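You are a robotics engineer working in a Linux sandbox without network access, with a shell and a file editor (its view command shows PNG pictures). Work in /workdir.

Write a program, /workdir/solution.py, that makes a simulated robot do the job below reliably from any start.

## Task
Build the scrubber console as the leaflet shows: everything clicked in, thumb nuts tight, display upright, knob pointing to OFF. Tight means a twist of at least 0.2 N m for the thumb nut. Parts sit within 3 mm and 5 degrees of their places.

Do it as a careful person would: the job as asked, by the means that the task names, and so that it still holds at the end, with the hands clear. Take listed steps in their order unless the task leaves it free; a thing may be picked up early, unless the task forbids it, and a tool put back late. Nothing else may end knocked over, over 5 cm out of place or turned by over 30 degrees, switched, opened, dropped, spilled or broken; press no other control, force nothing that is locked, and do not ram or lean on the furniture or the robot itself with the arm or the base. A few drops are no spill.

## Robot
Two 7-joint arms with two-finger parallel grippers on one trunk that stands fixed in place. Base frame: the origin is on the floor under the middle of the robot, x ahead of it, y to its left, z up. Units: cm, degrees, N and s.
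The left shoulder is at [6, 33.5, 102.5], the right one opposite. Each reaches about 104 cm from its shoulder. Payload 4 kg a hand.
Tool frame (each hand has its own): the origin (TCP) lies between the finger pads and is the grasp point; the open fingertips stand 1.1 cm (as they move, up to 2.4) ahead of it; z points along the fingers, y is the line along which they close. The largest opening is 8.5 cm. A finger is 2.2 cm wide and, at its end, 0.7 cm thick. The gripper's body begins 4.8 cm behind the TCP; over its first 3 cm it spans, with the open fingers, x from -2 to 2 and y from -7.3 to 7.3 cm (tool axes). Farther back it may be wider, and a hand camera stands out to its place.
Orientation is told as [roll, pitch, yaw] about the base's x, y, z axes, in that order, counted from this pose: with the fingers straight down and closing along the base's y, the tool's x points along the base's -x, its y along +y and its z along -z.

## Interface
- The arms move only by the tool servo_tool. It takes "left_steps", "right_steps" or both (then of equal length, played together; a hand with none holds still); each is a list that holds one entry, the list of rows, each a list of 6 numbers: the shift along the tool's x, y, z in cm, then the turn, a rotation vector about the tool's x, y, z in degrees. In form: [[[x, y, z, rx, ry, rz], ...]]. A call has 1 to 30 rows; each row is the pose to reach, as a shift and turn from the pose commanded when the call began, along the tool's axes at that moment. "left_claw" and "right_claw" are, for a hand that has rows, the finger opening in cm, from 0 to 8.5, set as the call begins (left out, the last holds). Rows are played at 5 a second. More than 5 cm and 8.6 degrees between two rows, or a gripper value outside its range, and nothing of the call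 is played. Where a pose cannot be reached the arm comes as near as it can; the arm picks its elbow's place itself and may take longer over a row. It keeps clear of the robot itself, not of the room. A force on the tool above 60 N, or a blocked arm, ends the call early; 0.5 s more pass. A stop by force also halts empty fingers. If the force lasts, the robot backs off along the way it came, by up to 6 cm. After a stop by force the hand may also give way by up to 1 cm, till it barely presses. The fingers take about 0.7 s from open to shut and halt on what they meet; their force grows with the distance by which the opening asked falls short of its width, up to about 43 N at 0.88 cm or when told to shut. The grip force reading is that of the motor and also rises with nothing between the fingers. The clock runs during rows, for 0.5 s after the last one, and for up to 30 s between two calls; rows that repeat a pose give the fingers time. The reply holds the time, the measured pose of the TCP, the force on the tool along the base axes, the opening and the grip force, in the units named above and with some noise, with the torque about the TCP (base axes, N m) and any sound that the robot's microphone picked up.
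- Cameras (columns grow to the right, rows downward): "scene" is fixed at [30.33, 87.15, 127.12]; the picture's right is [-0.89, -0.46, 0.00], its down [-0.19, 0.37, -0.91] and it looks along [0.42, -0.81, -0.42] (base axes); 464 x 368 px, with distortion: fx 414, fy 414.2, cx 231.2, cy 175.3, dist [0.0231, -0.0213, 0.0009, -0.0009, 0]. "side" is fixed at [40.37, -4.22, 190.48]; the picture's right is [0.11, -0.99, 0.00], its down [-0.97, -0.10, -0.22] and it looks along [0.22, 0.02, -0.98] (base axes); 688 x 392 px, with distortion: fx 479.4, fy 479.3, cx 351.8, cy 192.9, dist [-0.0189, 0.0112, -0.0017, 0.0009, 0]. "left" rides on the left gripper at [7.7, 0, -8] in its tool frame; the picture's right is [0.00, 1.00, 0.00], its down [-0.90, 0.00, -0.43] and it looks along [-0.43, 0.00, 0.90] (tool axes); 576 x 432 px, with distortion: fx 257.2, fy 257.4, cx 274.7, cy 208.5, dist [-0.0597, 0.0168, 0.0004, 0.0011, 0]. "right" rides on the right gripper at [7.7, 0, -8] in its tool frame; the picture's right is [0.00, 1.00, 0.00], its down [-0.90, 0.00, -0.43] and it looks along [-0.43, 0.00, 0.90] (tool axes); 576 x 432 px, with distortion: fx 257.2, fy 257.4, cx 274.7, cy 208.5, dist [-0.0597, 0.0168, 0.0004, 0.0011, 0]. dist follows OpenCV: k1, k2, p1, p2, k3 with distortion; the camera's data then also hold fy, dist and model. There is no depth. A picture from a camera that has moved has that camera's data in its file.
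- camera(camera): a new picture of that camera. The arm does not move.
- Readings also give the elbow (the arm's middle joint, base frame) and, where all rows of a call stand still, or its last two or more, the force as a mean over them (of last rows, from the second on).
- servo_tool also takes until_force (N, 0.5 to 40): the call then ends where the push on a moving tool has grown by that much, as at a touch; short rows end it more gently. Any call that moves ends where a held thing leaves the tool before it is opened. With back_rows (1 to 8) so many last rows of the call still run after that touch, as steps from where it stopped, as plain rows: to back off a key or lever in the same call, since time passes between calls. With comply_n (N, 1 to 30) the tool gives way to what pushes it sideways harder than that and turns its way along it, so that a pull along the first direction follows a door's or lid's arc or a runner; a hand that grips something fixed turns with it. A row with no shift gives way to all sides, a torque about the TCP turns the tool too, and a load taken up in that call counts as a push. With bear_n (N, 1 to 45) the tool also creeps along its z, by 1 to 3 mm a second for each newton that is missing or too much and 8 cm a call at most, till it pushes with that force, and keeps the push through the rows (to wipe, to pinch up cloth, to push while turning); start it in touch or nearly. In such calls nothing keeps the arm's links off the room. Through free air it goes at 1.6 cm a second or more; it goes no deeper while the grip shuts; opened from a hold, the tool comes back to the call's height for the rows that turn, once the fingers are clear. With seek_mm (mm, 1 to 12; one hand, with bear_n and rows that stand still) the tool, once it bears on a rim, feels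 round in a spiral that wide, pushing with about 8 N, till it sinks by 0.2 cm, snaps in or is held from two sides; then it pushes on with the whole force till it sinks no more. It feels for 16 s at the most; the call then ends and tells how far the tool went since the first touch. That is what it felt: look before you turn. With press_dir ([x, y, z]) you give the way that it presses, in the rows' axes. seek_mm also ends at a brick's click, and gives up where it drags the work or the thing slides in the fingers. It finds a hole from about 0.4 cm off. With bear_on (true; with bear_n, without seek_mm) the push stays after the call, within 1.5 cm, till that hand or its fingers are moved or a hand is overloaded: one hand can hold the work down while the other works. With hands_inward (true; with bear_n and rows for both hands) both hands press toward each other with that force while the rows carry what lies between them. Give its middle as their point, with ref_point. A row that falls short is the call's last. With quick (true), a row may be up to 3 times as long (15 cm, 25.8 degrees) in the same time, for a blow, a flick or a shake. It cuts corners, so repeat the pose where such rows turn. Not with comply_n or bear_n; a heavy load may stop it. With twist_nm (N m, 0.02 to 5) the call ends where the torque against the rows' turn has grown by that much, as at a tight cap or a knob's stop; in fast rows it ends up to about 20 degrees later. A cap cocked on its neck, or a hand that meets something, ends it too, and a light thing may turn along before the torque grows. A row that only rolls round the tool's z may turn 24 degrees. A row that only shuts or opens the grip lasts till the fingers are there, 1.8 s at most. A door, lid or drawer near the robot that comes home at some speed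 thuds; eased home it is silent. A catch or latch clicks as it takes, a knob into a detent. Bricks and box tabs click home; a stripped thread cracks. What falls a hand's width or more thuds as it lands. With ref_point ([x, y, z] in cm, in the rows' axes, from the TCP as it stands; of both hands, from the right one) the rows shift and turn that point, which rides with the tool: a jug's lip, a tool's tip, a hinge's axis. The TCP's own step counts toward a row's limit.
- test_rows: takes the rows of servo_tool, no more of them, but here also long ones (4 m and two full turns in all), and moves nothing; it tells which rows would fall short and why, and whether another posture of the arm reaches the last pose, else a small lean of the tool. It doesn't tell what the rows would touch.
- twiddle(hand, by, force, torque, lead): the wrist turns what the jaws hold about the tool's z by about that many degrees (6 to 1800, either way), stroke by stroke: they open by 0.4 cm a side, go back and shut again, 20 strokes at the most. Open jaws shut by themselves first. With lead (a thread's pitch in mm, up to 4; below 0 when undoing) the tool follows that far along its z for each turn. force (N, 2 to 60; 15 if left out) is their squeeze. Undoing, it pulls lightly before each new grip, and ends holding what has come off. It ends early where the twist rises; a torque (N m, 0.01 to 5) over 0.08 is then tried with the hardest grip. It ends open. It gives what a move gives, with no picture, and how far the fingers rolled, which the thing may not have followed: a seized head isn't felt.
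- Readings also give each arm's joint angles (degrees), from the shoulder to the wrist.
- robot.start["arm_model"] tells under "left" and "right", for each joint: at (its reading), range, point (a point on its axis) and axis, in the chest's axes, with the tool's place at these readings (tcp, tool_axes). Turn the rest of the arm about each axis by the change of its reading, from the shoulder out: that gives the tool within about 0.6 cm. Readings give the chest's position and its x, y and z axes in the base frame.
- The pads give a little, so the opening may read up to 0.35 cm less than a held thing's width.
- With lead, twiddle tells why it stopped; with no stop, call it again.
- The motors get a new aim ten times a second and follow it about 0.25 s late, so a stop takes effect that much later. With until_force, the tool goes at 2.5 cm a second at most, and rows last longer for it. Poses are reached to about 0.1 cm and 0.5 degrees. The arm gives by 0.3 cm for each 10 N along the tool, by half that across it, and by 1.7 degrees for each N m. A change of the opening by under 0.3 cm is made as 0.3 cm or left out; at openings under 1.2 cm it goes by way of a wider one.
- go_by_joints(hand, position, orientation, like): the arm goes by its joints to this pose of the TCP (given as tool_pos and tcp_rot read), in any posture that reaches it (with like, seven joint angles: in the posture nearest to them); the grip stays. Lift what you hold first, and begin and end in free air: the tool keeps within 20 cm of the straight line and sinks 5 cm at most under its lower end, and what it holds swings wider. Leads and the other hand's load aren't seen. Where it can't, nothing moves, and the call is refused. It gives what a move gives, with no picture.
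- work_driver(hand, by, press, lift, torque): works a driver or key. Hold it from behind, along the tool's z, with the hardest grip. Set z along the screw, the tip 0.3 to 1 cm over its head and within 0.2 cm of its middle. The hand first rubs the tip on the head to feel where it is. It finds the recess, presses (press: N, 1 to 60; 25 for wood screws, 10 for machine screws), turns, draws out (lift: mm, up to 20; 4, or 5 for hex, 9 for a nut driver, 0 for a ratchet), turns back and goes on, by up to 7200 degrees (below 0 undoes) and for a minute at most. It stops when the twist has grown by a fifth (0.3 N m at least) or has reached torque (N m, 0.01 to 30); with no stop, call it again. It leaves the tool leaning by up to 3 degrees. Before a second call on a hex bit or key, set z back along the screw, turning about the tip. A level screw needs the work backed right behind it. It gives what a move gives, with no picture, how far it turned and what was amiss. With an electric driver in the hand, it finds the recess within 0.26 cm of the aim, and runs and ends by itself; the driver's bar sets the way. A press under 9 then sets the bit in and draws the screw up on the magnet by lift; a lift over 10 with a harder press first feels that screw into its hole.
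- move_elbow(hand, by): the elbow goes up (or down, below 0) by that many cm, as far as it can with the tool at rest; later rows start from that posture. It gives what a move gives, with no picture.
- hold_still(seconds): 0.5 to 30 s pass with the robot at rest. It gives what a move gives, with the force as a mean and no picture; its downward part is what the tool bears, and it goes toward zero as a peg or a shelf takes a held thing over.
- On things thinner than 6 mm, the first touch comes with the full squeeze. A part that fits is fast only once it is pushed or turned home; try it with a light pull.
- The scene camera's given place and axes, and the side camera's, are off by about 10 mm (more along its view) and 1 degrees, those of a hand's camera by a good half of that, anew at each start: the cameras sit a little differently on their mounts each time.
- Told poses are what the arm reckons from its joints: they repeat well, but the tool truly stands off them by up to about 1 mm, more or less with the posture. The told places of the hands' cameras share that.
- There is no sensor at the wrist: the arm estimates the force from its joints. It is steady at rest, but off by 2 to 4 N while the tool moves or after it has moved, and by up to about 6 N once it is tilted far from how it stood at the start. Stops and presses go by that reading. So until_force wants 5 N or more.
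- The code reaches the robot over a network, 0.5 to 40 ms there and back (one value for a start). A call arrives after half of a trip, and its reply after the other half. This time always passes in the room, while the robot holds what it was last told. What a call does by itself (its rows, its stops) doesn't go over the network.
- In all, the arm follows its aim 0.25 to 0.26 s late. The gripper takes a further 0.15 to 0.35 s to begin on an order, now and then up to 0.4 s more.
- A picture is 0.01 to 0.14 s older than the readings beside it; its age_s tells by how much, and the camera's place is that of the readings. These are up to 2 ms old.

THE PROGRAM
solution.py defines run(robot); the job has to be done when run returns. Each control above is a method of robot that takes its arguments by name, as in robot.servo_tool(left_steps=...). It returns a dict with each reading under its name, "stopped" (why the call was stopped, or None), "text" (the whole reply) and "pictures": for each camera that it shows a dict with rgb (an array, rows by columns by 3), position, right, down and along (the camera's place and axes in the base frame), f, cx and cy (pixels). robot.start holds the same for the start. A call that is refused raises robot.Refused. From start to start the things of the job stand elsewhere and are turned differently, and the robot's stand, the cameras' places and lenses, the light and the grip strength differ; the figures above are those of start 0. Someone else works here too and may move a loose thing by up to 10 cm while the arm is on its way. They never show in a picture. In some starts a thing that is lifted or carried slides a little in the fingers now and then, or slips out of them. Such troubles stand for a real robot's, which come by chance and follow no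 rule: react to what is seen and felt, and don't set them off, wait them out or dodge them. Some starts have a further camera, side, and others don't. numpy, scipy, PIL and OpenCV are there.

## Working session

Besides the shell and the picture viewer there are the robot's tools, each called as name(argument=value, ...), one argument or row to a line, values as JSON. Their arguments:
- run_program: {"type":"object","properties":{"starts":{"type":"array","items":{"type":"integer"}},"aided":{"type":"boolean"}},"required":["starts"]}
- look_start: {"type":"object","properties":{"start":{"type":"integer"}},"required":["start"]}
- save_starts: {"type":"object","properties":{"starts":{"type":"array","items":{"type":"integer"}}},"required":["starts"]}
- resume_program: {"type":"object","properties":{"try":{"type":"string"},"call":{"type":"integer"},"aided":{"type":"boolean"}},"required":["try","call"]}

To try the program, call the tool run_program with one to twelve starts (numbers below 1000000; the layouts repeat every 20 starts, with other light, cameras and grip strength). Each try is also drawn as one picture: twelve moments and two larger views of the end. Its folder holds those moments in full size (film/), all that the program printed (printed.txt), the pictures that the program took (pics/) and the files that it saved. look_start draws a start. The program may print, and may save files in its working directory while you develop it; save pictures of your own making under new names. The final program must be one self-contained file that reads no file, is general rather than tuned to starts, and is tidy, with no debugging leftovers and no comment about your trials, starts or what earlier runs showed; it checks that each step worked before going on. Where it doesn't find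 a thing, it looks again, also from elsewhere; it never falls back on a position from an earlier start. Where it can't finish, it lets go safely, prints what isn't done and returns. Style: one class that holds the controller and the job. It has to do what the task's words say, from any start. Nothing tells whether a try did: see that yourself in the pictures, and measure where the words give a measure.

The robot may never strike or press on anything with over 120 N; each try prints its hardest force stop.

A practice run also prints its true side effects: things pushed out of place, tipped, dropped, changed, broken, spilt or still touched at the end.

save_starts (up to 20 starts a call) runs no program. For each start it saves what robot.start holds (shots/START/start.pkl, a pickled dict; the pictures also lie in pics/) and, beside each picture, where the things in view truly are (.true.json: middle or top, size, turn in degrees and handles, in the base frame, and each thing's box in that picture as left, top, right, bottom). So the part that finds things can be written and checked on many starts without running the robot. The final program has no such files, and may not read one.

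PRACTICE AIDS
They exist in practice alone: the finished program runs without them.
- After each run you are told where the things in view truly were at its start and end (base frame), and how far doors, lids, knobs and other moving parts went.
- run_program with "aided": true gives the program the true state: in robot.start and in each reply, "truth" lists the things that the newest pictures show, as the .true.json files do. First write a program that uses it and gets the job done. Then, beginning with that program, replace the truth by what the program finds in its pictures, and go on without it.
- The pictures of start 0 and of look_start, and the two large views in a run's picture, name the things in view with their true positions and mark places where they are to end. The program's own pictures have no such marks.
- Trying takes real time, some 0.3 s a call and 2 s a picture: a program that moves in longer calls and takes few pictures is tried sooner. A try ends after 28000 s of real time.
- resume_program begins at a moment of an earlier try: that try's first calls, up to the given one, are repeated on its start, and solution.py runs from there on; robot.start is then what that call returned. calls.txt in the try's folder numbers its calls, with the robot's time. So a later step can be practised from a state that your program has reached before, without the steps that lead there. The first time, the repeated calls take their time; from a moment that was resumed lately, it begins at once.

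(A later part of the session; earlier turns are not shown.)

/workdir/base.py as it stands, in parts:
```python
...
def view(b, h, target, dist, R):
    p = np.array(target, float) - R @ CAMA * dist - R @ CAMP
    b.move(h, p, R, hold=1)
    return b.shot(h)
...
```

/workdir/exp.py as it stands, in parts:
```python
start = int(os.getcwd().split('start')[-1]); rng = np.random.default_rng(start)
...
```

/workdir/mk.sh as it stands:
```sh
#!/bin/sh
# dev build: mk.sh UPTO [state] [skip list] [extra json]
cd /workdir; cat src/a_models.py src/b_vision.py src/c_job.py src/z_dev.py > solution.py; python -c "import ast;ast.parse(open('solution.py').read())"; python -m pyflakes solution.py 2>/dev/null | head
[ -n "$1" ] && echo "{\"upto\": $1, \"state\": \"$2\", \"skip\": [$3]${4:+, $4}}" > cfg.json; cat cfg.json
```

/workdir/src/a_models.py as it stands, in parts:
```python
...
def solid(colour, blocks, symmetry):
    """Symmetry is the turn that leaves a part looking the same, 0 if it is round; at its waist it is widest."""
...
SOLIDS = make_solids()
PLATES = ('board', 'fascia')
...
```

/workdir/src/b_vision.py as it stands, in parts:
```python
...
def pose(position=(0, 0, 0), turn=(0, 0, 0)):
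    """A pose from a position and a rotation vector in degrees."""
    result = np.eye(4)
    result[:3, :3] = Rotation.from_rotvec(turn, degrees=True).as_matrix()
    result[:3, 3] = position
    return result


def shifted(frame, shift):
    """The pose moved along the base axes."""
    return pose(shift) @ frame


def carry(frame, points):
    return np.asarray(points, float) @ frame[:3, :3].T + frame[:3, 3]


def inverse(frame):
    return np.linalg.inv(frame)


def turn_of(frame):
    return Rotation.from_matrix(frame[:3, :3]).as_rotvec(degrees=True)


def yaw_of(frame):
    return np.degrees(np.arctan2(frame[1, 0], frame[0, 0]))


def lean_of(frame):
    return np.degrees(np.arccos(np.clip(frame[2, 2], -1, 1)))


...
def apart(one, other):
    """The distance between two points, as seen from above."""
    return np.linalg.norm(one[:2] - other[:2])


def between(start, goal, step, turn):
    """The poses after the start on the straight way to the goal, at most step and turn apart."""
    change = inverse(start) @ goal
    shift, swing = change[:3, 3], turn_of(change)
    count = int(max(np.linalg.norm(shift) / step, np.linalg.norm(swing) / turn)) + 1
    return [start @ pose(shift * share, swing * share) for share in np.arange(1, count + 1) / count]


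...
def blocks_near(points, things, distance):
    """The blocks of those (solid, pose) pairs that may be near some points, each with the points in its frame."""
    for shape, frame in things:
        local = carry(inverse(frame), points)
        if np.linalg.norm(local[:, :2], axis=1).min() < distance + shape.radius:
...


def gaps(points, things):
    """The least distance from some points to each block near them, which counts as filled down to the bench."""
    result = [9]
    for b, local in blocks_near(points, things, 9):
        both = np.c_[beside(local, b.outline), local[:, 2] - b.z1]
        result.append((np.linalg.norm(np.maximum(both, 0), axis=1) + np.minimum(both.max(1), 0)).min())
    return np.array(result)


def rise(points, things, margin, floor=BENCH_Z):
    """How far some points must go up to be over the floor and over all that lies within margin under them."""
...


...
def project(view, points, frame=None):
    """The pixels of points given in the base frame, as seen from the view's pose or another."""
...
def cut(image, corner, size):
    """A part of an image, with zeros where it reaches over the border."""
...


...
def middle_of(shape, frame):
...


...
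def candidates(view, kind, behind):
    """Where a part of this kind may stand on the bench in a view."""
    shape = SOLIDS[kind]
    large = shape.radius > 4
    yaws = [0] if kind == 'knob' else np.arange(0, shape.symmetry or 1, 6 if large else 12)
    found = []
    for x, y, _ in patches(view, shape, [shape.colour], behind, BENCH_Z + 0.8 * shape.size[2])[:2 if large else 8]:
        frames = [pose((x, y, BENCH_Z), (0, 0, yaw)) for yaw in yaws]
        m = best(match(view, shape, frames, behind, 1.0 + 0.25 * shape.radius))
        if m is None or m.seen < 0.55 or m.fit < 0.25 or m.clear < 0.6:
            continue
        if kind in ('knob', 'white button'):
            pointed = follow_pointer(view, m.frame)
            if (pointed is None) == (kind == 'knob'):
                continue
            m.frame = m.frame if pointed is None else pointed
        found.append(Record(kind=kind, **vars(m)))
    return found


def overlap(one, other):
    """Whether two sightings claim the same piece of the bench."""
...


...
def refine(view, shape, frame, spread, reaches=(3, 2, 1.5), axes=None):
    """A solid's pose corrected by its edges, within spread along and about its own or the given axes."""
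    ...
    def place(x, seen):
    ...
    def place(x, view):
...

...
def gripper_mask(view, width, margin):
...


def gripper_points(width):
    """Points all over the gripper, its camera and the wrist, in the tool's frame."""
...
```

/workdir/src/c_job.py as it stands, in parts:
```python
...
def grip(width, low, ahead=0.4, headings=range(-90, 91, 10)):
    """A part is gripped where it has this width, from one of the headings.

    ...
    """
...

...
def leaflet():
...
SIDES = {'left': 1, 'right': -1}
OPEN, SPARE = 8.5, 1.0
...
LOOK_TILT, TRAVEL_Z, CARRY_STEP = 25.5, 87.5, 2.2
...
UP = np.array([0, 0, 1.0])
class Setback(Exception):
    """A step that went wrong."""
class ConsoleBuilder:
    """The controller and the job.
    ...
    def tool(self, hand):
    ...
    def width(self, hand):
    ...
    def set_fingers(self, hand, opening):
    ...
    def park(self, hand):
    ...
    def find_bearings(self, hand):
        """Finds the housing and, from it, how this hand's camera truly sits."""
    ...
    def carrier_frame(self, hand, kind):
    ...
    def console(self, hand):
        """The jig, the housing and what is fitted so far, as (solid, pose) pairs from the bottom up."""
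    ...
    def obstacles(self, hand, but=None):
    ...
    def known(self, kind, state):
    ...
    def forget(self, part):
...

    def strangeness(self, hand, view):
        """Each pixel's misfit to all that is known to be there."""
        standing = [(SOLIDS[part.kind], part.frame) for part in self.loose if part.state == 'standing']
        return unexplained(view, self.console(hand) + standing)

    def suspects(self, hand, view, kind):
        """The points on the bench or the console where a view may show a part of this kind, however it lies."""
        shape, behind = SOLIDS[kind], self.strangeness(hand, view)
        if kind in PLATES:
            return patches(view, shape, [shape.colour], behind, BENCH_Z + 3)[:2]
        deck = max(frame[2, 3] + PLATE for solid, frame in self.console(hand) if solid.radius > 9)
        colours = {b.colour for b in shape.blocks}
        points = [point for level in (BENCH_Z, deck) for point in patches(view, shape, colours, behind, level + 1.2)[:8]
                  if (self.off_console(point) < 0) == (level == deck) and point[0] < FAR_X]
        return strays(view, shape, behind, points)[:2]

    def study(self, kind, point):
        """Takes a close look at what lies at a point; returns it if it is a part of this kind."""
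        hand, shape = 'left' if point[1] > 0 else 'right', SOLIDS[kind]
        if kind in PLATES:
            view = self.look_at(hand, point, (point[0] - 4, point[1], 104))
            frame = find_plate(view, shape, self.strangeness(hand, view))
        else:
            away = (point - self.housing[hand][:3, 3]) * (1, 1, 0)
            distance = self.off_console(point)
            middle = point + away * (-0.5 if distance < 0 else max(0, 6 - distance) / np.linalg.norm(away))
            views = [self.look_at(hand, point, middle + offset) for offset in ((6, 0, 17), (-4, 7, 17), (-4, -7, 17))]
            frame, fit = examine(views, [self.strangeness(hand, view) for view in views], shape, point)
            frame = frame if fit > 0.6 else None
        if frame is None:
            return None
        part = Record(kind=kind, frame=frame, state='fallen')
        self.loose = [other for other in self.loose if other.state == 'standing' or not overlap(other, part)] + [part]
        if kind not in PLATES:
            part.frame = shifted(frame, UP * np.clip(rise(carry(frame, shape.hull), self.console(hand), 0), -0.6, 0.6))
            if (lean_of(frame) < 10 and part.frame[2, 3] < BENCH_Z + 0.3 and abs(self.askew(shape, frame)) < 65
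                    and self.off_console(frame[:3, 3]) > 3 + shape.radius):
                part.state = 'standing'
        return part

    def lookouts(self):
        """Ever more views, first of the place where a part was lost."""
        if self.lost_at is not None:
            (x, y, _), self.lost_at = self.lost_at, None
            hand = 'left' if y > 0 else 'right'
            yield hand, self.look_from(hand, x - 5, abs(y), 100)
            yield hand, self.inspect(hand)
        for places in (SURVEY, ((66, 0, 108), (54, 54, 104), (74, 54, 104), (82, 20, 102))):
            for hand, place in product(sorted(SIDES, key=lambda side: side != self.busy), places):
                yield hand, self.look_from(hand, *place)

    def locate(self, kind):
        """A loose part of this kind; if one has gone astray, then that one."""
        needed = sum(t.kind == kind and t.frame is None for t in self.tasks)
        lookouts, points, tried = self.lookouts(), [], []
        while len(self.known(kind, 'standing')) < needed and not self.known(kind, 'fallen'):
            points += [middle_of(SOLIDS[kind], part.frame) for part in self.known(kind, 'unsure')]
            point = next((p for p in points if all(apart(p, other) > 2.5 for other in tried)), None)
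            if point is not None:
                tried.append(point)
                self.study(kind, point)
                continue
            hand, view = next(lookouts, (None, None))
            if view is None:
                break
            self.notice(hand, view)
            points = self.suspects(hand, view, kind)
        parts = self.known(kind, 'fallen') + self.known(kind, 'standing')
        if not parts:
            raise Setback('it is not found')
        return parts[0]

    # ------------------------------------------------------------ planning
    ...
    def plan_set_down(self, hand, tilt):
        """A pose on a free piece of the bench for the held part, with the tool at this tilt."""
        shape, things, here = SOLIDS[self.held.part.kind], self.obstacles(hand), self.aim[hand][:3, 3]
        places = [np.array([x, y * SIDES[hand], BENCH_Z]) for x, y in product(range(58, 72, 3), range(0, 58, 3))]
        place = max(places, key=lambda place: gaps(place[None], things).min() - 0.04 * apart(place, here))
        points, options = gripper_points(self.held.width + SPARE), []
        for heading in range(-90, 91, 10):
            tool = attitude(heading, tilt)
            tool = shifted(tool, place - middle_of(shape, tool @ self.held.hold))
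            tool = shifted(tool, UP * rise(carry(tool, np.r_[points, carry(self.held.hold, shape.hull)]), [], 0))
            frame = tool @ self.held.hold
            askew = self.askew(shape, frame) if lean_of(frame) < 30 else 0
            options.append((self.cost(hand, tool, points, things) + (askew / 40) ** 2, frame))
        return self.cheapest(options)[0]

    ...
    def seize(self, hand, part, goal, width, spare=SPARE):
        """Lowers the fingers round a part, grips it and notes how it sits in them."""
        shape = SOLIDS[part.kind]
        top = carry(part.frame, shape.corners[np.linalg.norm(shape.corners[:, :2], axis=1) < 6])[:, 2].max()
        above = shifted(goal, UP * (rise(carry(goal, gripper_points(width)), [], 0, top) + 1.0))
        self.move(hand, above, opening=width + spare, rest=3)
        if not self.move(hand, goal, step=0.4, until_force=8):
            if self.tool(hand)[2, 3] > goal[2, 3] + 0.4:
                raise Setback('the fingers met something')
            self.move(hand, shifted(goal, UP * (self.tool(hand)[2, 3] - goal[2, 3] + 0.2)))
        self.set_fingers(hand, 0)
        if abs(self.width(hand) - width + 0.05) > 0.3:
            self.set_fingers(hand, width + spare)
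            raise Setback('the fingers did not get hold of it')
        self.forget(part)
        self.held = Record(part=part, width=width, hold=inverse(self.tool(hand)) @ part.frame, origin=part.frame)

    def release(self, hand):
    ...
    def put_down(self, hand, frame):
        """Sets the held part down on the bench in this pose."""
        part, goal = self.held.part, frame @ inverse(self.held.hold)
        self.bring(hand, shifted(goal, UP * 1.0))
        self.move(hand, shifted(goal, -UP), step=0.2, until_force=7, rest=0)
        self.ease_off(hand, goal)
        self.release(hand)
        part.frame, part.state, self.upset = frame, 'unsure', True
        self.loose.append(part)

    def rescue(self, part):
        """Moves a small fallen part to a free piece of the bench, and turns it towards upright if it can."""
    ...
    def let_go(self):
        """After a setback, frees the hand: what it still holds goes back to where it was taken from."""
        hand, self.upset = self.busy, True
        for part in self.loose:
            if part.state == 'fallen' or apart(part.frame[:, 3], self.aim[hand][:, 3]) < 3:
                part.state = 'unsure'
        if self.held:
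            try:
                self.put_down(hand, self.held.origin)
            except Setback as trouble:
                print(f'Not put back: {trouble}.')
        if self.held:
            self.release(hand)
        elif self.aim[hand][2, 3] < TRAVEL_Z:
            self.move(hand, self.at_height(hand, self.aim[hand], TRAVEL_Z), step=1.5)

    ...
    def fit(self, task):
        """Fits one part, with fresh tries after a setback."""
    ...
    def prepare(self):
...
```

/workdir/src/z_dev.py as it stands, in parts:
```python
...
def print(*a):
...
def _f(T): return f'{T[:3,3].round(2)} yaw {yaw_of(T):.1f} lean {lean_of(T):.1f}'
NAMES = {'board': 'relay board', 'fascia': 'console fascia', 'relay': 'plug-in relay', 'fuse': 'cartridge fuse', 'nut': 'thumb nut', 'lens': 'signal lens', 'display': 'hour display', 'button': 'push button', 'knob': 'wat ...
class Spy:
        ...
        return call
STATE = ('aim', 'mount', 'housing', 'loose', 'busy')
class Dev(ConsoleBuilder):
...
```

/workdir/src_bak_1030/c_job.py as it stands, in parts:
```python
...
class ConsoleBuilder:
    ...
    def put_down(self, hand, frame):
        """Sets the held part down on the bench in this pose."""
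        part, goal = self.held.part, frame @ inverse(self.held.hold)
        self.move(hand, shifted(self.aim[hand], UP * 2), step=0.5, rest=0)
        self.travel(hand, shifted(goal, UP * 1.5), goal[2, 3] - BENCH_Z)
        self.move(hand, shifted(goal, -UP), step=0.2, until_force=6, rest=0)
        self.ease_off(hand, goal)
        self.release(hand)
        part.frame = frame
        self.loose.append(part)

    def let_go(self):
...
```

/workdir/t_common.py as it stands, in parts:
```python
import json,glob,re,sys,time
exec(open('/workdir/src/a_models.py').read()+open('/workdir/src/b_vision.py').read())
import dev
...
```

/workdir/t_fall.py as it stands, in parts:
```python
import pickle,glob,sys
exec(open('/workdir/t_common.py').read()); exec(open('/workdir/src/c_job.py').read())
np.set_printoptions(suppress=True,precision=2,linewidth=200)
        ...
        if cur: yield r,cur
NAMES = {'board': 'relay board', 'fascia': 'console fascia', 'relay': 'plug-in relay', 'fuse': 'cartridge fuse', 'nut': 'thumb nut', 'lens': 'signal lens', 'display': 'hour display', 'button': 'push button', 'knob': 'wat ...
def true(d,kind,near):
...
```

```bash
                hide(view, t.shape, self.housing[hand] @ t.frame)
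        expected = self.carrier_frame(hand, task.carrier)
        frame, share = refine(view, SOLIDS[task.carrier], expected, (0.1, 0.1, 0.03, 0.03, 0.03, 0.3))
        return (frame if share > 0.4 else expected) @ task.seat

    def line_up(self, hand, task):
        """Brings the held part just over its seat. Returns the seat and the tool's pose for it."""
        way = self.plan_fitting(hand, task, self.held.hold)[1]
        goal = self.carrier_frame(hand, task.carrier) @ task.seat @ way @ inverse(self.held.hold)
        self.bring(hand, shifted(goal, UP * (task.entry + 1.5)))
        for _ in range(2):
            view = self.look(hand)
            self.sight_part(hand, task, view, True)
            seat = self.sight_seat(hand, task, view)
            goal = seat @ way @ inverse(self.held.hold)
            self.move(hand, shifted(goal, UP * (task.entry + 0.4)), step=0.5, rest=2)
        return seat, goal

    def press(self, hand, goal, most):
        """Lowers the tool to the goal and presses on, step by step, till a click is heard; tells whether it was.

        The stretched arm bends under the load, so it is driven a little inwards and turned against that.
        Well short of the goal it presses only lightly.
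        """
        back = (self.shoulder[hand] - goal[:3, 3]) * (1, 1, 0)
        back /= np.linalg.norm(back)
        self.clicked = False
        self.move(hand, shifted(goal, -0.4 * UP), step=0.15, until_force=6, rest=0)
        for _ in range(12):
            limit = most if self.tool(hand)[2, 3] - goal[2, 3] < 0.8 else min(most, 12)
            more = min(7, limit + 1 - self.reading[hand + '_ft_force'][2])
            if self.clicked or more < 2:
                break
            turn = turn_of(goal @ inverse(self.tool(hand))) + 0.09 * more * np.cross(back, UP)
            aim = pose(turn=turn) @ self.aim[hand]
            aim[:3, 3] = self.aim[hand][:3, 3] + 0.08 * more * (0.24 * back - UP)
            if not self.move(hand, aim, step=0.2):
                break
        self.ease_off(hand, goal)
        return self.clicked

    def ease_off(self, hand, goal):
        """Takes the load off without moving the tool."""
        self.move(hand, shifted(goal, UP * (self.tool(hand)[2, 3] - goal[2, 3])), step=0.6)

    def place(self, task):
        """Takes a part, puts it into its seat and lets go of it."""
        hand = self.take(task)
        for _ in range(2):
            seat, goal = self.line_up(hand, task)
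            clicked = self.press(hand, goal, 8 if task.rests else 32)
            height = (self.tool(hand) @ self.held.hold - seat)[2, 3]
            if task.kind == 'nut' and height < 0.2:
                part = self.held.part
                self.put_down(hand, self.held.origin)
                part.frame, part.state = part.frame @ pose(UP * task.shape.size[2], (180, 0, 0)), 'fallen'
                raise Setback('it is upside down')
            if clicked or (task.rests and height < task.rests):
                task.frame = inverse(self.housing[hand]) @ self.carrier_frame(hand, task.carrier) @ task.seat
                return self.release(hand)
        raise Setback('it does not go into its seat')

    def unseat(self, task, trouble):
        """Gives up the belief that a part is in its seat."""
        self.lost_at, task.frame = (self.housing[self.busy] @ task.frame)[:3, 3], None
        raise Setback(trouble)

    def check_seat(self, hand, task):
        """Makes sure that a part which only lies in its place does lie there."""
        seat = self.housing[hand] @ task.frame
        frame, share = refine(self.inspect(hand), task.shape, seat, (0.3, 0.3, 0.15, 2, 2, 2), (5, 3, 2, 1.5))
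        error = inverse(seat) @ frame
        if share < 0.5 or np.linalg.norm(error[:3, 3]) > 0.5 or np.linalg.norm(turn_of(error)) > 2.5:
            self.unseat(task, 'it does not lie in its place')

    def press_home(self, hand, task):
        """Presses on the middle of a part with the shut fingertips."""
        goal = self.housing[hand] @ task.frame @ grip_pose(grip(0, task.shape.size[2], 0), -20 * SIDES[hand], 24)
        self.travel(hand, shifted(goal, UP * 1.5), opening=0)
        clicked = self.press(hand, goal, 32)
        self.move(hand, shifted(goal, UP * 3), step=0.6)
        if not clicked:
            self.unseat(task, 'it does not click in')

    def tighten(self, task):
        """Screws a nut down its stud, stroke by stroke, till the twist rises; then on till the fingers slip."""
        hand = max(SIDES, key=lambda side: SIDES[side] * (self.housing[side] @ task.frame)[1, 3])
        seat, wide = self.housing[hand] @ task.frame, task.grip.width + SPARE
        turned = stops = 0

        def grasp(heading):
            return shifted(seat @ grip_pose(task.grip, heading, 20), UP * max(0, NUT_TRAVEL - NUT_PITCH * turned / 360))

        def heading():
            return yaw_of(inverse(seat) @ self.aim[hand]) - 90

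        def sweep(end):
            return [grasp(h) for h in np.linspace(heading(), end, int(abs(end - heading()) / 8) + 2)]

        def stroke(**options):
            self.play(hand, [self.aim[hand]] * 2 + sweep(first), wide)
            self.set_fingers(hand, 0)
            if abs(self.width(hand) - task.grip.width) > 0.4:
                self.set_fingers(hand, wide)
                self.unseat(task, 'it is not on its stud')
            return self.play(hand, sweep(last), **options)
        headings = [h for h in range(-90, 91, 5) if self.slack(hand, grasp(h)) > 0.3]
        first, last, middle = max(headings), min(headings), np.mean(headings)
        self.travel(hand, self.within_reach(hand, shifted(grasp(middle), UP * 3)), opening=wide)
        seat = self.sight_seat(hand, task, self.look(hand))
        self.move(hand, grasp(middle), step=0.4)
        while stops < 2 and turned < 8 * 360:
            free = stroke(twist_nm=0.22)
            turned += first - heading()
            stops = 0 if free or turned < 4.5 * 360 else stops + 1
        for _ in range(2):
            stroke()
        self.set_fingers(hand, wide)
        self.move(hand, shifted(grasp(last), UP * 3), step=1)
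        if stops < 2:
            raise Setback('it does not come tight')

    def secure(self, task):
        """Does what is left to do for a part once it is in its place."""
        if task.kind in PLATES:
            self.check_seat(self.busy, task)
        elif task.kind == 'nut':
            self.tighten(task)
        elif task.kind == 'display' and not self.clicked:
            self.press_home(self.busy, task)

    def fit(self, task):
        """Fits one part, with fresh tries after a setback."""
        for attempt in range(6):
            try:
                if task.kind == 'fascia' or attempt:
                    self.follow_housing(self.busy)
                if task.frame is None:
                    self.place(task)
                self.secure(task)
                task.done = True
                return
            except (Setback, self.robot.Refused) as trouble:
                print(f'The {task.kind}: {trouble}.')
                self.let_go()

    def prepare(self):
        self.turn_hands_out()
        for hand in SIDES:
            self.find_bearings(hand)
        for hand in reversed(SIDES):
            for place in SURVEY:
                self.notice(hand, self.look_from(hand, *place))

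E
sed -i 's/^BENCH_Z, BENCH_X, BENCH_Y = 74.0, (50.5, 100.0), 68.0/BENCH_Z, BENCH_X, BENCH_Y, FAR_X = 74.0, (50.5, 100.0), 68.0, 89.0/' src/a_models.py; grep -n FAR_X src/*
```

```text
src/a_models.py:19:BENCH_Z, BENCH_X, BENCH_Y, FAR_X = 74.0, (50.5, 100.0), 68.0, 89.0
src/c_job.py:269:                  if (self.off_console(point) < 0) == (level == deck) and point[0] < FAR_X]
```

```bash
cd /workdir; cat t_big.py; python - <<'E'
b=open('src/b_vision.py').read()
b=b.replace('''def gaps(points, things):
    """The least distance from some points to each block near them, which counts as filled down to the bench."""
    result = [9]
    for b, local in blocks_near(points, things, 9):
''','''def gaps(points, things, limit=1.0):
    """The least distance from some points to each block within a limit; it counts as filled down to the bench."""
    result = [limit]
    for b, local in blocks_near(points, things, limit):
''')
b=b.replace("found.append(Record(kind=kind, **vars(m)))","found.append(Record(kind=kind, score=m.fit * m.clear * m.seen, **vars(m)))")
open('src/b_vision.py','w').write(b)
c=open('src/c_job.py').read()
def rep(a,b_):
    global c
    assert c.count(a)==1,(c.count(a),a); c=c.replace(a,b_)
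rep("for solid, frame in self.console(hand) if solid.radius > 9","for thing, frame in self.console(hand) if thing.radius > 9")
rep('''            self.find_bearings(hand)
        for hand in reversed(SIDES):
''','''            self.find_bearings(hand)
''')
rep('''        above = shifted(goal, UP * (rise(carry(goal, gripper_points(width)), [], 0, top) + 1.0))
''','''        up = part.frame[:3, 2] if lean_of(part.frame) < 30 else UP
        above = shifted(goal, up * (rise(carry(goal, gripper_points(width)), [], 0, top) + 1.0))
''')
rep('''        self.forget(part)
        self.held = Record(''','''        self.forget(part)
        self.lost_at = None
        self.held = Record(''')
rep('''                part.frame, part.state = part.frame @ pose(UP * task.shape.size[2], (180, 0, 0)), 'fallen'
''','''                part.frame = part.frame @ pose(UP * task.shape.size[2], (180, 0, 0))
                self.rescue(part)
''')
rep('''        part = Record(kind=kind, frame=frame, state='fallen')
        self.loose = [other for other in self.loose if other.state == 'standing' or not overlap(other, part)] + [part]
''','''        part = Record(kind=kind, frame=frame, state='fallen', score=1)
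        self.loose = [part] + [other for other in self.loose if other.state == 'standing'
                               or apart(other.frame[:, 3], middle_of(shape, frame)) > shape.radius + 1]
''')
rep('''            (x, y, _), self.lost_at = self.lost_at, None
''','''            x, y, _ = self.lost_at
''')
rep('''        lookouts, points, tried = self.lookouts(), [], []
''','''        lookouts, tried = self.lookouts(), []
        points = [self.lost_at] if kind in PLATES and self.lost_at is not None else []
''')
rep('''        parts = self.known(kind, 'fallen') + self.known(kind, 'standing')
        if not parts:
            raise Setback('it is not found')
        return parts[0]
''','''        parts = self.known(kind, 'fallen') or self.known(kind, 'standing')
        if not parts:
            raise Setback('it is not found')
        return max(parts, key=lambda part: part.score)
''')
rep("gaps(place[None], things).min()","gaps(place[None], things, 12).min()")
rep('''    def strangeness(self''','''    def doubt(self, part):
        """Keeps no more of a part than its place, till it is looked at again."""
        shape = SOLIDS[part.kind]
        if lean_of(part.frame) > 30:
            part.frame = pose(middle_of(shape, part.frame) - UP * shape.size[2] / 2)
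        part.state, self.upset = 'unsure', True

    def strangeness(self''')
rep('''        part.frame, part.state, self.upset = frame, 'unsure', True
''','''        part.frame = frame
        self.doubt(part)
''')
rep('''                part.state = 'unsure'
        if self.held:''','''                self.doubt(part)
        if self.held:''')
rep('''                if task.kind == 'fascia' or attempt:
''','''                if (task.kind == 'fascia' or attempt) and (self.lost_at is None or task.kind not in PLATES):
''')
c=c.rstrip()+'''

    def build(self):
        """Does the job, in the leaflet's order and as far as it can, and takes the hands clear."""
        try:
            self.prepare()
            for task in self.tasks:
                self.fit(task)
                if not task.done:
                    break
        except (Setback, self.robot.Refused) as trouble:
            print(f'Stopped: {trouble}.')
        finally:
            if self.held:
                self.release(self.busy)
            self.park(self.busy)
        missing = [task.kind for task in self.tasks if not task.done]
        print(f'Not done: {", ".join(missing)}.' if missing else 'The console is built.')

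'''
open('src/c_job.py','w').write(c)
E
```

```text
import sys
exec(open('/workdir/t_fall.py').read().split("if __name__")[0])
for r in sorted(glob.glob('runs/024_*')):
    fs=sorted(glob.glob(r+'/snap_*.pkl'))[-4:]; c=[load(f) for f in fs]
    kind=c[0]['kind']; sh=SOLIDS[kind]
    if c[0]['what']!='grip' or sh.radius<6: continue
    for d in c[1:]:
        t=true(d,kind,np.zeros(3)); t0=time.time(); DEBUG[:]=[]
        fr=find_plate(d['v'],sh,unexplained(d['v'],[x for x in d['things'] if x[0] is not sh]))
        if fr is None: print(r[14:],kind,'none',np.array(DEBUG)); continue
        mid=lambda f:carry(f,(0,0,1.0 if kind=='fascia' else 1.25))
        print(r[14:],kind,d['what'],t['tilt'],np.array(DEBUG),mid(fr)-t['centre'],f'{lean_of(fr):.1f}',f'{time.time()-t0:.1f}s')
```

```bash
cd /workdir; python - <<'E'
z=open('src/z_dev.py').read()
i=z.index('STATE = (')
z=z[:i]+'''STATE = ('aim', 'mount', 'housing', 'loose', 'busy', 'upset', 'lost_at')
class Dev(ConsoleBuilder):
    watch = None; drop = None; task = None
    def save(self, **more):
        if self.robot.last == 'camera': self.set_fingers(self.busy, 8.5)
        pickle.dump(dict({k: getattr(self, k) for k in STATE}, tasks=[(t.done, t.frame) for t in self.tasks], shoulder=self.shoulder, **more), open(f'state_{self.robot.n}.pkl', 'wb'))
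        print('STATE', self.robot.n)
    def load(self, f):
        d = pickle.load(open(f, 'rb'))
        for k in STATE + ('shoulder',):
            if k in d: setattr(self, k, d[k])
        for t, (a, b) in zip(self.tasks, d['tasks']): t.done, t.frame = a, b
        for p in self.loose: vars(p).setdefault('state', 'standing'); vars(p).setdefault('score', 1)
        return d
    def true(self, kind, near=None):
        name = NAMES.get(kind) or NAMES[kind.split()[-1]]
        l = [x for x in self.robot.truth or [] if x['name'] == name]
        if near is not None: l = sorted(l, key=lambda x: np.linalg.norm(np.array(x['centre']) - near))[:1]
        return [(x['centre'], x['yaw'], x['tilt']) for x in l]
    def plan_grasp(self, task, part):
        t0 = time.time(); hand, g = super().plan_grasp(task, part)
        print('plan', task.kind, part.state, _f(part.frame), hand, f'head {yaw_of(part.frame @ g):.0f} tilt {180 - lean_of(g):.0f} room {gaps(carry(part.frame @ g, gripper_points(task.grip.width + SPARE)), self.obstacles(hand, part)).min():.2f} {time.time() - t0:.1f}s')
        return hand, g
    def plan_rescue(self, part):
        t0 = time.time(); hand, tool, width, tilt = super().plan_rescue(part)
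        print('rescue', part.kind, hand, tool[:3, 3], f'head {yaw_of(tool):.0f} tilt {np.degrees(np.arcsin(tool[2, 0])):.0f}->{tilt:.0f} w {width:.2f} {time.time() - t0:.1f}s')
        return hand, tool, width, tilt
    def plan_set_down(self, hand, tilt):
        f = super().plan_set_down(hand, tilt); print('setdown', _f(f), f'head {yaw_of(f @ inverse(self.held.hold)):.0f}'); return f
    def measure_part(self, hand, task, before):
        part = super().measure_part(hand, task, before)
        print('close', task.kind, part and _f(part.frame), 'true', self.true(task.kind, before.frame[:3, 3]))
        return part
    def suspects(self, hand, view, kind):
        t0 = time.time(); r = super().suspects(hand, view, kind)
        print('suspects', kind, r, 'true', self.true(kind), f'{time.time() - t0:.1f}s'); self.snap(hand, what='search', kind=kind); return r
    def study(self, kind, point):
        self.studying = (kind, point); part = super().study(kind, point); self.studying = None
        print('study', kind, point, '->', part and (part.state, middle_of(SOLIDS[kind], part.frame), f'yaw {yaw_of(part.frame):.0f} lean {lean_of(part.frame):.0f}'), 'fit', FIT[-1:], 'true', self.true(kind, point)); return part
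    def look_at(self, hand, point, place):
        v = super().look_at(hand, point, place); self.snap(hand, what='study', kind=self.studying[0], point=point); return v
    def look(self, hand):
        self.view = super().look(hand); return self.view
    def snap(self, hand, **more):
        v = self.view
        pickle.dump(dict(hand=hand, told=v.told, frame=v.frame, lens=v.lens, dist=v.dist, rgb=np.clip(v.rgb, 0, 255).round().astype(np.uint8), width=self.width(hand), truth=self.robot.truth,
                         housing=self.housing[hand], frames=[t.frame for t in self.tasks], loose=self.loose, **more), open(f'snap_{self.robot.n:03d}.pkl', 'wb'))
    def sight_part(self, hand, task, view, carried):
        hold = self.held.hold; self.snap(hand, what='sight', kind=task.kind, tool=self.tool(hand), hold=hold, carried=carried)
        v = Record(**{**vars(view), 'hidden': view.hidden.copy()})
        super().sight_part(hand, task, view, carried); T = self.tool(hand); P = T @ self.held.hold
        share = refine(v, task.shape, P, [0.001] * 6, (1.5,))[1]
        mid = carry(P, (0, 0, task.shape.size[2] / 2)); moved = (P - T @ hold)[:3, 3]
        print('sight', task.kind, 'mid', mid, f'yaw {yaw_of(P):.1f} lean {lean_of(P):.1f}', 'moved', moved, f'share {share:.2f}', 'true', self.true(task.kind, mid), 'SLID' if moved[2] < -0.15 else '')
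    def sight_seat(self, hand, task, view):
        self.watch = seat = super().sight_seat(hand, task, view)
        print('   seat off', (seat - self.carrier_frame(hand, task.carrier) @ task.seat)[:3, 3])
        return seat
    def play(self, hand, path, *a, **k):
        r = super().play(hand, path, *a, **k)
        if self.watch is not None and self.held:
            rel = inverse(self.watch) @ self.tool(hand) @ self.held.hold
            if rel[2, 3] < 2.5 and np.linalg.norm(rel[:2, 3]) < 2: print('      rel', rel[:3, 3], turn_of(rel))
        return r
    def glide(self, hand, *goals, **options):
        if self.held and self.drop is not None and len(goals) > 6:
            share, self.drop = self.drop, None
            path = [self.aim[hand]]
            for g in goals: path += between(path[-1], g, CARRY_STEP, 7.5)
            n = 5 + int(share * (len(path) - 8))
            self.play(hand, path[1:n]); held, self.held = self.held, None
            self.play(hand, path[n:n + 3], held.width + 1.0)
            self.lost_at = (self.tool(hand) @ held.hold)[:3, 3]
            print('DROPPED', held.part.kind, 'from', held.part.frame[:3, 3], 'at', (path[n] @ held.hold)[:3, 3])
            self.held = held; self.release(hand)
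            raise Setback('dropped on purpose')
        super().glide(hand, *goals, **options)
        error = inverse(goals[-1]) @ self.tool(hand)
        if np.linalg.norm(error[:3, 3]) > 0.4 or np.linalg.norm(turn_of(error)) > 2: print('SHORT', error[:3, 3], turn_of(error))
    def tighten(self, task):
        if CFG.get('tighten', 1): super().tighten(task)
    def fit(self, task):
        print('=====', task.kind); self.watch = None; i = next(i for i, t in enumerate(self.tasks) if t is task)
        self.drop = RNG.uniform(*CFG.get('where', (0, 1))) if i in CFG.get('drops', []) else None
        super().fit(task); self.save()
        if not task.done: print('FAILED', task.kind)
FIT = []
_examine = examine
def examine(*a):
    r = _examine(*a); FIT.append(round(float(r[1]), 2)); return r
CFG = json.load(open('/workdir/cfg.json'))
RNG = np.random.default_rng([CFG.get('seed', 0)] + [int(x) for x in re.findall(r'start(\\d+)', os.getcwd())])
def run(robot):
    cfg = CFG
    if 'arm_model' not in robot.start: robot.start['arm_model'] = pickle.load(open('/workdir/shots/0/start.pkl', 'rb'))['arm_model']
    b = Dev(Spy(robot))
    if robot.start['clock'] > 0:
        b.robot.n = int(re.search(r'state_(\\d+)', cfg['state']).group(1)); b.load('/workdir/runs/' + cfg['state'])
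    else:
        b.prepare(); b.save()
        for p in b.loose: print(p.kind, _f(p.frame))
    if cfg['upto'] < 0: return exec(open('/workdir/exp.py').read(), dict(globals(), b=b, robot=b.robot))
    for i, t in enumerate(b.tasks[:cfg['upto']]):
        if not t.done and i not in cfg.get('skip', []):
            b.fit(t)
            if not t.done and t.carrier == 'housing': break
    b.park(b.busy)
'''
open('src/z_dev.py','w').write(z)
E
cat > sm.sh <<'E'
#!/bin/sh
# summary log without the calls: sm.sh run [from-pattern]
sed -n "/${2:-=====}/,\$p" /workdir/runs/$1/log.txt | grep -v '^ #\|^      rel\|^   seat off\|^STATE' | sed -e 's/array(//g; s/np.float64//g; s/[(),]//g; s/  */ /g' | cut -c1-${W:-190}
E
chmod +x sm.sh; ./mk.sh 4 016_start1/state_52.pkl "" '"tighten":0,"drops":[1,2,3],"where":[0,0.6]'; df -h /workdir | tail -1; du -sh runs
```

```text
{"upto": 4, "state": "016_start1/state_52.pkl", "skip": [], "tighten":0,"drops":[1,2,3],"where":[0,0.6]}
/dev/vda        252G  3.6G   78G   5% /
2.1G	runs
```

resume_program(
  try="016_start1",
  call=52,
  aided=true,
)

```text
start 1: the program ran to its end; ended at 1470 s after 692 calls; force stops 0; side effects: none; picture: runs/025_start1/film.png
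truly, at the start (base frame, cm): relay board middle [84.8, -27.2, 75.2], turned -82.0 degrees; console fascia middle [78.6, 34.2, 75.0], turned -112.0 degrees; plug-in relay middle [60.0, 12.4, 75.3], turned -81.0 degrees; plug-in relay middle [59.7, 18.3, 75.3], turned -96.0 degrees; cartridge fuse middle [56.7, 27.0, 75.2], turned -74.0 degrees; cartridge fuse middle [61.2, 41.9, 75.2], turned -92.0 degrees; cartridge fuse middle [55.6, 22.6, 75.2], turned -83.0 degrees; thumb nut middle [74.0, -28.7, 74.7], turned -85.0 degrees; thumb nut middle [73.7, -21.1, 74.7], turned -102.0 degrees; push button middle [54.4, -28.2, 75.2], turned -121.0 degrees; push button middle [64.1, -25.6, 75.2], turned -107.0 degrees; push button middle [57.9, -38.0, 75.2], turned -65.0 degrees; signal lens middle [54.9, -13.8, 75.3], turned -65.0 degrees; signal lens middle [62.3, -18.6, 75.3], turned -99.0 degrees; stop button middle [66.2, -37.1, 76.0], turned -94.0 degrees; hour display middle [56.7, 3.2, 75.0], turned -112.0 degrees
truly, at the end (base frame, cm): relay board middle [75.9, 0.0, 77.1], turned -90.0 degrees; console fascia middle [78.6, 34.2, 75.0], turned -112.0 degrees; plug-in relay middle [78.0, 5.4, 77.7], turned -90.0 degrees; plug-in relay middle [70.1, 10.6, 76.5], turned -76.0 degrees; cartridge fuse middle [56.7, 27.0, 75.2], turned -74.0 degrees; cartridge fuse middle [61.2, 41.9, 75.2], turned -92.0 degrees; cartridge fuse middle [72.8, -5.0, 77.6], turned -90.0 degrees; thumb nut middle [74.0, -28.7, 74.7], turned -85.0 degrees; thumb nut middle [73.7, -21.1, 74.7], turned -102.0 degrees; push button middle [54.4, -28.2, 75.2], turned -121.0 degrees; push button middle [64.1, -25.6, 75.2], turned -107.0 degrees; push button middle [57.9, -38.0, 75.2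], turned -65.0 degrees; signal lens middle [54.9, -13.8, 75.3], turned -65.0 degrees; signal lens middle [62.3, -18.6, 75.3], turned -99.0 degrees; stop button middle [66.2, -37.1, 76.0], turned -94.0 degrees; hour display middle [56.7, 3.2, 75.0], turned -112.0 degrees
```

```bash
cd /workdir; ./sm.sh 025_start1 | head -70; ls runs/025_start1/film
```

```text
===== relay
plan relay standing [59.7 18.49 74. ] yaw -96.0 lean 0.0 left head -6 tilt 16 room 1.00 0.3s
SHORT [-0.01 -0.3 -0.37] [-0.5 -0.1 -0. ]
close relay [59.76 18.38 74. ] yaw -95.6 lean 0.0 true [[59.7 18.3 75.3] -96.0 0]
sight relay mid [59.76 18.38 75.29] yaw -95.7 lean 0.1 moved [-0. -0. -0.] share 0.35 true [[59.7 18.5 75.3] -95.0 0] 
DROPPED relay from [59.76 18.38 74. ] at [69.74 11.29 81.12]
The relay: dropped on purpose.
suspects relay [[86.22 36.77 75.2 ]] true [[60.0 12.4 75.3] -81.0 0 [70.2 10.6 76.5] -76.0 0] 0.9s
study relay [86.22 36.77 75.2 ] -> None fit [0.47] true [[70.2 10.6 76.5] -76.0 0]
suspects relay [[76.05 23.1 75.2 ] [70.19 8.91 77.72]] true [[60.0 12.4 75.3] -81.0 0 [70.2 10.6 76.5] -76.0 0] 0.7s
study relay [76.05 23.1 75.2 ] -> None fit [0.45] true [[70.2 10.6 76.5] -76.0 0]
study relay [70.19 8.91 77.72] -> None fit [0.55] true [[70.2 10.6 76.5] -76.0 0]
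suspects relay [[74.47 40.3 75.2 ]] true [[60.0 12.4 75.3] -81.0 0 [70.2 10.6 76.5] -76.0 0] 1.0s
study relay [74.47 40.3 75.2 ] -> None fit [0.52] true [[70.2 10.6 76.5] -76.0 0]
suspects relay [[72.74 36.88 75.2 ] [76.35 46.18 75.2 ]] true [[60.0 12.4 75.3] -81.0 0 [70.2 10.6 76.5] -76.0 0] 0.8s
study relay [72.74 36.88 75.2 ] -> None fit [0.52] true [[70.2 10.6 76.5] -76.0 0]
study relay [76.35 46.18 75.2 ] -> None fit [0.39] true [[70.2 10.6 76.5] -76.0 0]
suspects relay [[77.07 46.61 75.2 ] [75.26 42.34 75.2 ]] true [[60.0 12.4 75.3] -81.0 0 [70.2 10.6 76.5] -76.0 0] 0.4s
suspects relay [[71.82 10.21 77.78]] true [[60.0 12.4 75.3] -81.0 0 [70.2 10.6 76.5] -76.0 0] 0.6s
suspects relay [] true [[60.0 12.4 75.3] -81.0 0 [70.2 10.6 76.5] -76.0 0] 0.2s
suspects relay [] true [[60.0 12.4 75.3] -81.0 0 [70.2 10.6 76.5] -76.0 0] 0.3s
suspects relay [[85.95 36.97 75.2 ] [70.58 11.7 75.2 ]] true [[60.0 12.4 75.3] -81.0 0 [70.2 10.6 76.5] -76.0 0] 0.4s
study relay [70.58 11.7 75.2 ] -> None fit [0.56] true [[70.2 10.6 76.5] -76.0 0]
suspects relay [] true [[60.0 12.4 75.3] -81.0 0 [70.2 10.6 76.5] -76.0 0] 0.6s
suspects relay [] true [[60.0 12.4 75.3] -81.0 0 [70.2 10.6 76.5] -76.0 0] 0.6s
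suspects relay [] true [[60.0 12.4 75.3] -81.0 0 [70.2 10.6 76.5] -76.0 0] 0.3s
suspects relay [[70.22 10.59 77.72] [86.12 36.72 75.2 ]] true [[60.0 12.4 75.3] -81.0 0 [70.2 10.6 76.5] -76.0 0] 0.9s
suspects relay [[76.95 47.18 75.2 ] [75.45 43.15 75.2 ]] true [[60.0 12.4 75.3] -81.0 0 [70.2 10.6 76.5] -76.0 0] 0.9s
study relay [75.45 43.15 75.2 ] -> None fit [0.45] true [[70.2 10.6 76.5] -76.0 0]
suspects relay [[77.07 47.43 75.2 ] [75.73 43.37 75.2 ]] true [[60.0 12.4 75.3] -81.0 0 [70.2 10.6 76.5] -76.0 0] 0.7s
suspects relay [] true [[60.0 12.4 75.3] -81.0 0 [70.2 10.6 76.5] -76.0 0] 0.6s
plan relay standing [59.98 12.52 74. ] yaw -84.0 lean 0.0 left head 6 tilt 16 room 1.00 0.3s
close relay [60.06 12.51 74. ] yaw -80.9 lean 0.0 true [[60.0 12.4 75.3] -81.0 0]
sight relay mid [60.04 12.51 75.3 ] yaw -80.9 lean 0.0 moved [-0.02 -0. -0. ] share 0.40 true [[60.0 12.5 75.3] -81.0 0] 
sight relay mid [78.12 5.44 80.02] yaw -89.9 lean 0.1 moved [ 0.02 0. -0. ] share 0.31 true [[78.1 5.5 80.0] -90.0 0] 
sight relay mid [78.21 5.48 78.93] yaw -89.9 lean 0.1 moved [0.08 0. 0. ] share 0.00 true [[78.1 5.5 78.9] -90.0 0] 
===== relay
study relay [57.94 6.47 75.3 ] -> None fit [0.49] true [[70.1 10.6 76.5] -76.0 0]
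suspects relay [[74.44 40.15 75.2 ]] true [[78.0 5.4 77.7] -90.0 0 [70.1 10.6 76.5] -76.0 0] 0.7s
study relay [74.44 40.15 75.2 ] -> None fit [0.52] true [[70.1 10.6 76.5] -76.0 0]
suspects relay [[57.78 6.05 75.2 ] [76.38 46.09 75.2 ]] true [[78.0 5.4 77.7] -90.0 0 [70.1 10.6 76.5] -76.0 0] 0.7s
study relay [76.38 46.09 75.2 ] -> None fit [0.4] true [[70.1 10.6 76.5] -76.0 0]
suspects relay [[77.05 46.61 75.2 ] [75.05 41.88 75.2 ]] true [[78.0 5.4 77.7] -90.0 0 [70.1 10.6 76.5] -76.0 0] 0.5s
suspects relay [[74.69 13.06 75.2 ] [71.81 10.28 77.78]] true [[78.0 5.4 77.7] -90.0 0 [70.1 10.6 76.5] -76.0 0] 0.9s
study relay [74.69 13.06 75.2 ] -> None fit [0.1] true [[70.1 10.6 76.5] -76.0 0]
study relay [71.81 10.28 77.78] -> None fit [0.56] true [[70.1 10.6 76.5] -76.0 0]
suspects relay [] true [[78.0 5.4 77.7] -90.0 0 [70.1 10.6 76.5] -76.0 0] 0.4s
suspects relay [] true [[78.0 5.4 77.7] -90.0 0 [70.1 10.6 76.5] -76.0 0] 0.3s
suspects relay [[85.95 37.14 75.2 ]] true [[78.0 5.4 77.7] -90.0 0 [70.1 10.6 76.5] -76.0 0] 0.6s
study relay [85.95 37.14 75.2 ] -> None fit [0.48] true [[70.1 10.6 76.5] -76.0 0]
suspects relay [] true [[78.0 5.4 77.7] -90.0 0 [70.1 10.6 76.5] -76.0 0] 0.7s
suspects relay [] true [[78.0 5.4 77.7] -90.0 0 [70.1 10.6 76.5] -76.0 0] 0.5s
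suspects relay [] true [[78.0 5.4 77.7] -90.0 0 [70.1 10.6 76.5] -76.0 0] 0.2s
suspects relay [[86.06 36.92 75.2 ] [57.91 6.31 75.2 ]] true [[78.0 5.4 77.7] -90.0 0 [70.1 10.6 76.5] -76.0 0] 0.5s
suspects relay [[76.85 47.09 75.2 ] [75.34 43.06 75.2 ]] true [[78.0 5.4 77.7] -90.0 0 [70.1 10.6 76.5] -76.0 0] 1.0s
study relay [75.34 43.06 75.2 ] -> None fit [0.46] true [[70.1 10.6 76.5] -76.0 0]
suspects relay [[77.01 47.5 75.2 ] [75.79 43.44 75.2 ]] true [[78.0 5.4 77.7] -90.0 0 [70.1 10.6 76.5] -76.0 0] 0.7s
suspects relay [[78.91 44.4 75.2 ]] true [[78.0 5.4 77.7] -90.0 0 [70.1 10.6 76.5] -76.0 0] 0.5s
study relay [78.91 44.4 75.2 ] -> None fit [0.45] true [[70.1 10.6 76.5] -76.0 0]
The relay: it is not found.
suspects relay [[74.4 40.2 75.2]] true [[78.0 5.4 77.7] -90.0 0 [70.1 10.6 76.5] -76.0 0] 0.9s
study relay [74.4 40.2 75.2] -> None fit [0.52] true [[70.1 10.6 76.5] -76.0 0]
suspects relay [[57.69 6.06 75.2 ] [76.43 46.05 75.2 ]] true [[78.0 5.4 77.7] -90.0 0 [70.1 10.6 76.5] -76.0 0] 1.0s
study relay [57.69 6.06 75.2 ] -> None fit [0.48] true [[70.1 10.6 76.5] -76.0 0]
study relay [76.43 46.05 75.2 ] -> None fit [0.39] true [[70.1 10.6 76.5] -76.0 0]
suspects relay [[76.96 46.54 75.2 ] [75.04 41.92 75.2 ]] true [[78.0 5.4 77.7] -90.0 0 [70.1 10.6 76.5] -76.0 0] 0.5s
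suspects relay [[74.63 13.04 75.2 ] [71.86 10.26 77.78]] true [[78.0 5.4 77.7] -90.0 0 [70.1 10.6 76.5] -76.0 0] 1.0s
study relay [74.63 13.04 75.2 ] -> None fit [0.39] true [[70.1 10.6 76.5] -76.0 0]
study relay [71.86 10.26 77.78] -> None fit [0.56] true [[70.1 10.6 76.5] -76.0 0]
suspects relay [] true [[78.0 5.4 77.7] -90.0 0 [70.1 10.6 76.5] -76.0 0] 0.2s
00_0s.png
01_44s.png
02_93s.png
03_140s.png
04_226s.png
05_320s.png
06_508s.png
07_705s.png
08_871s.png
09_1018s.png
10_1258s.png
11_1470s.png
```

```bash
cd /workdir; cat t_common.py; cat > t_snap.py <<'E'
import glob,pickle,sys,re,time,numpy as np
exec(open('/workdir/src/a_models.py').read()+open('/workdir/src/b_vision.py').read()+open('/workdir/src/c_job.py').read())
np.set_printoptions(suppress=True,precision=2,linewidth=200)
NAMES = {'board': 'relay board', 'fascia': 'console fascia', 'relay': 'plug-in relay', 'fuse': 'cartridge fuse', 'nut': 'thumb nut', 'lens': 'signal lens', 'display': 'hour display', 'button': 'push button', 'knob': 'water knob', 'stop button': 'stop button'}
def load(f):
    d=pickle.load(open(f,'rb')); rgb=d['rgb'].astype(np.float32)
    v=Record(rgb=rgb,told=d['told'],frame=d['frame'],lens=d['lens'],dist=d['dist'],shape=rgb.shape[:2],misfits={})
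    v.hidden=gripper_mask(v,d['width'],3); d['v']=v
    b=ConsoleBuilder.__new__(ConsoleBuilder); b.tasks=leaflet(); b.housing={h:d['housing'] for h in SIDES}; b.loose=d.get('loose',[])
    for t,fr in zip(b.tasks,d['frames']): t.frame=fr
    d['b']=b; d['file']=f
    return d
def true(d,kind,near):
    name=NAMES.get(kind) or NAMES[kind.split()[-1]]
    l=[x for x in d['truth'] or [] if x['name']==name]
    return min(l,key=lambda x:np.linalg.norm(np.array(x['centre'])-near),default=None)
def crop(d,point,half=70,sc=2,img=None):
    u,w=project(d['v'],point)[0].astype(int); im=d['v'].rgb if img is None else np.dstack([img*255]*3)
    c=cut(np.ascontiguousarray(im,np.float32),(u-half,w-half),(2*half,2*half))
    return cv2.resize(np.clip(c,0,255).astype(np.uint8)[:,:,::-1],None,fx=sc,fy=sc,interpolation=cv2.INTER_CUBIC)
E
cat > t1.py <<'E'
exec(open('/workdir/t_snap.py').read())
L=[load(f) for f in sorted(glob.glob('runs/025_start1/snap_0[56]*.pkl'))+sorted(glob.glob('runs/025_start1/snap_07*.pkl'))+sorted(glob.glob('runs/025_start1/snap_08*.pkl'))]
S=[d for d in L if d['what']=='study' and abs(d['point'][0]-70.19)<0.1]
p=np.array([70.2,10.6,76.5])
rows=[np.hstack([crop(d,p) for d in S]),np.hstack([crop(d,p,img=d['b'].strangeness(d['hand'],d['v'])) for d in S])]
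S=[d for d in L if d['what']=='study' and abs(d['point'][0]-86.22)<0.1]
rows+=[np.hstack([crop(d,d['point']) for d in S])]
cv2.imwrite('v/a.png',np.vstack(rows))
E
python t1.py
```

```text
import json,glob,re,sys,time
exec(open('/workdir/src/a_models.py').read()+open('/workdir/src/b_vision.py').read())
import dev
def truth(run):
    s=int(re.search(r'start(\d+)',run).group(1))%20; T={}
    for f in glob.glob(f'/workdir/shots/{s}/pics/*.true.json'):
        for t in json.load(open(f))['things']: T[tuple(t['centre'])]=t
    return list(T.values())
def getview(f,corr=np.eye(4),w=8.5,margin=6):
    v=make_view(dev.load(f),corr); v.hidden=gripper_mask(v,w,margin); return v
def overlay(v,items,sc=1):
    im=np.clip(v.rgb,0,255).astype(np.uint8)[:,:,::-1].copy(); im=cv2.resize(im,None,fx=sc,fy=sc,interpolation=cv2.INTER_CUBIC)
    for c in cv2.findContours(cv2.resize(v.hidden,None,fx=sc,fy=sc),cv2.RETR_LIST,cv2.CHAIN_APPROX_NONE)[0]: cv2.polylines(im,[c],True,(255,255,0))
    for k,fr in items:
        e=find_edges(v,SOLIDS[k],fr,v.frame,1.5)
        for u in project(v,carry(fr,e.points)): cv2.circle(im,tuple(((u+.5)*sc-.5).round().astype(int)),max(1,sc//3),(255,0,255),-1)
    return im
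RUNS=['runs/007_start1']+[f'runs/008_start{s}' for s in (9,12,13,18,26,37)]
```

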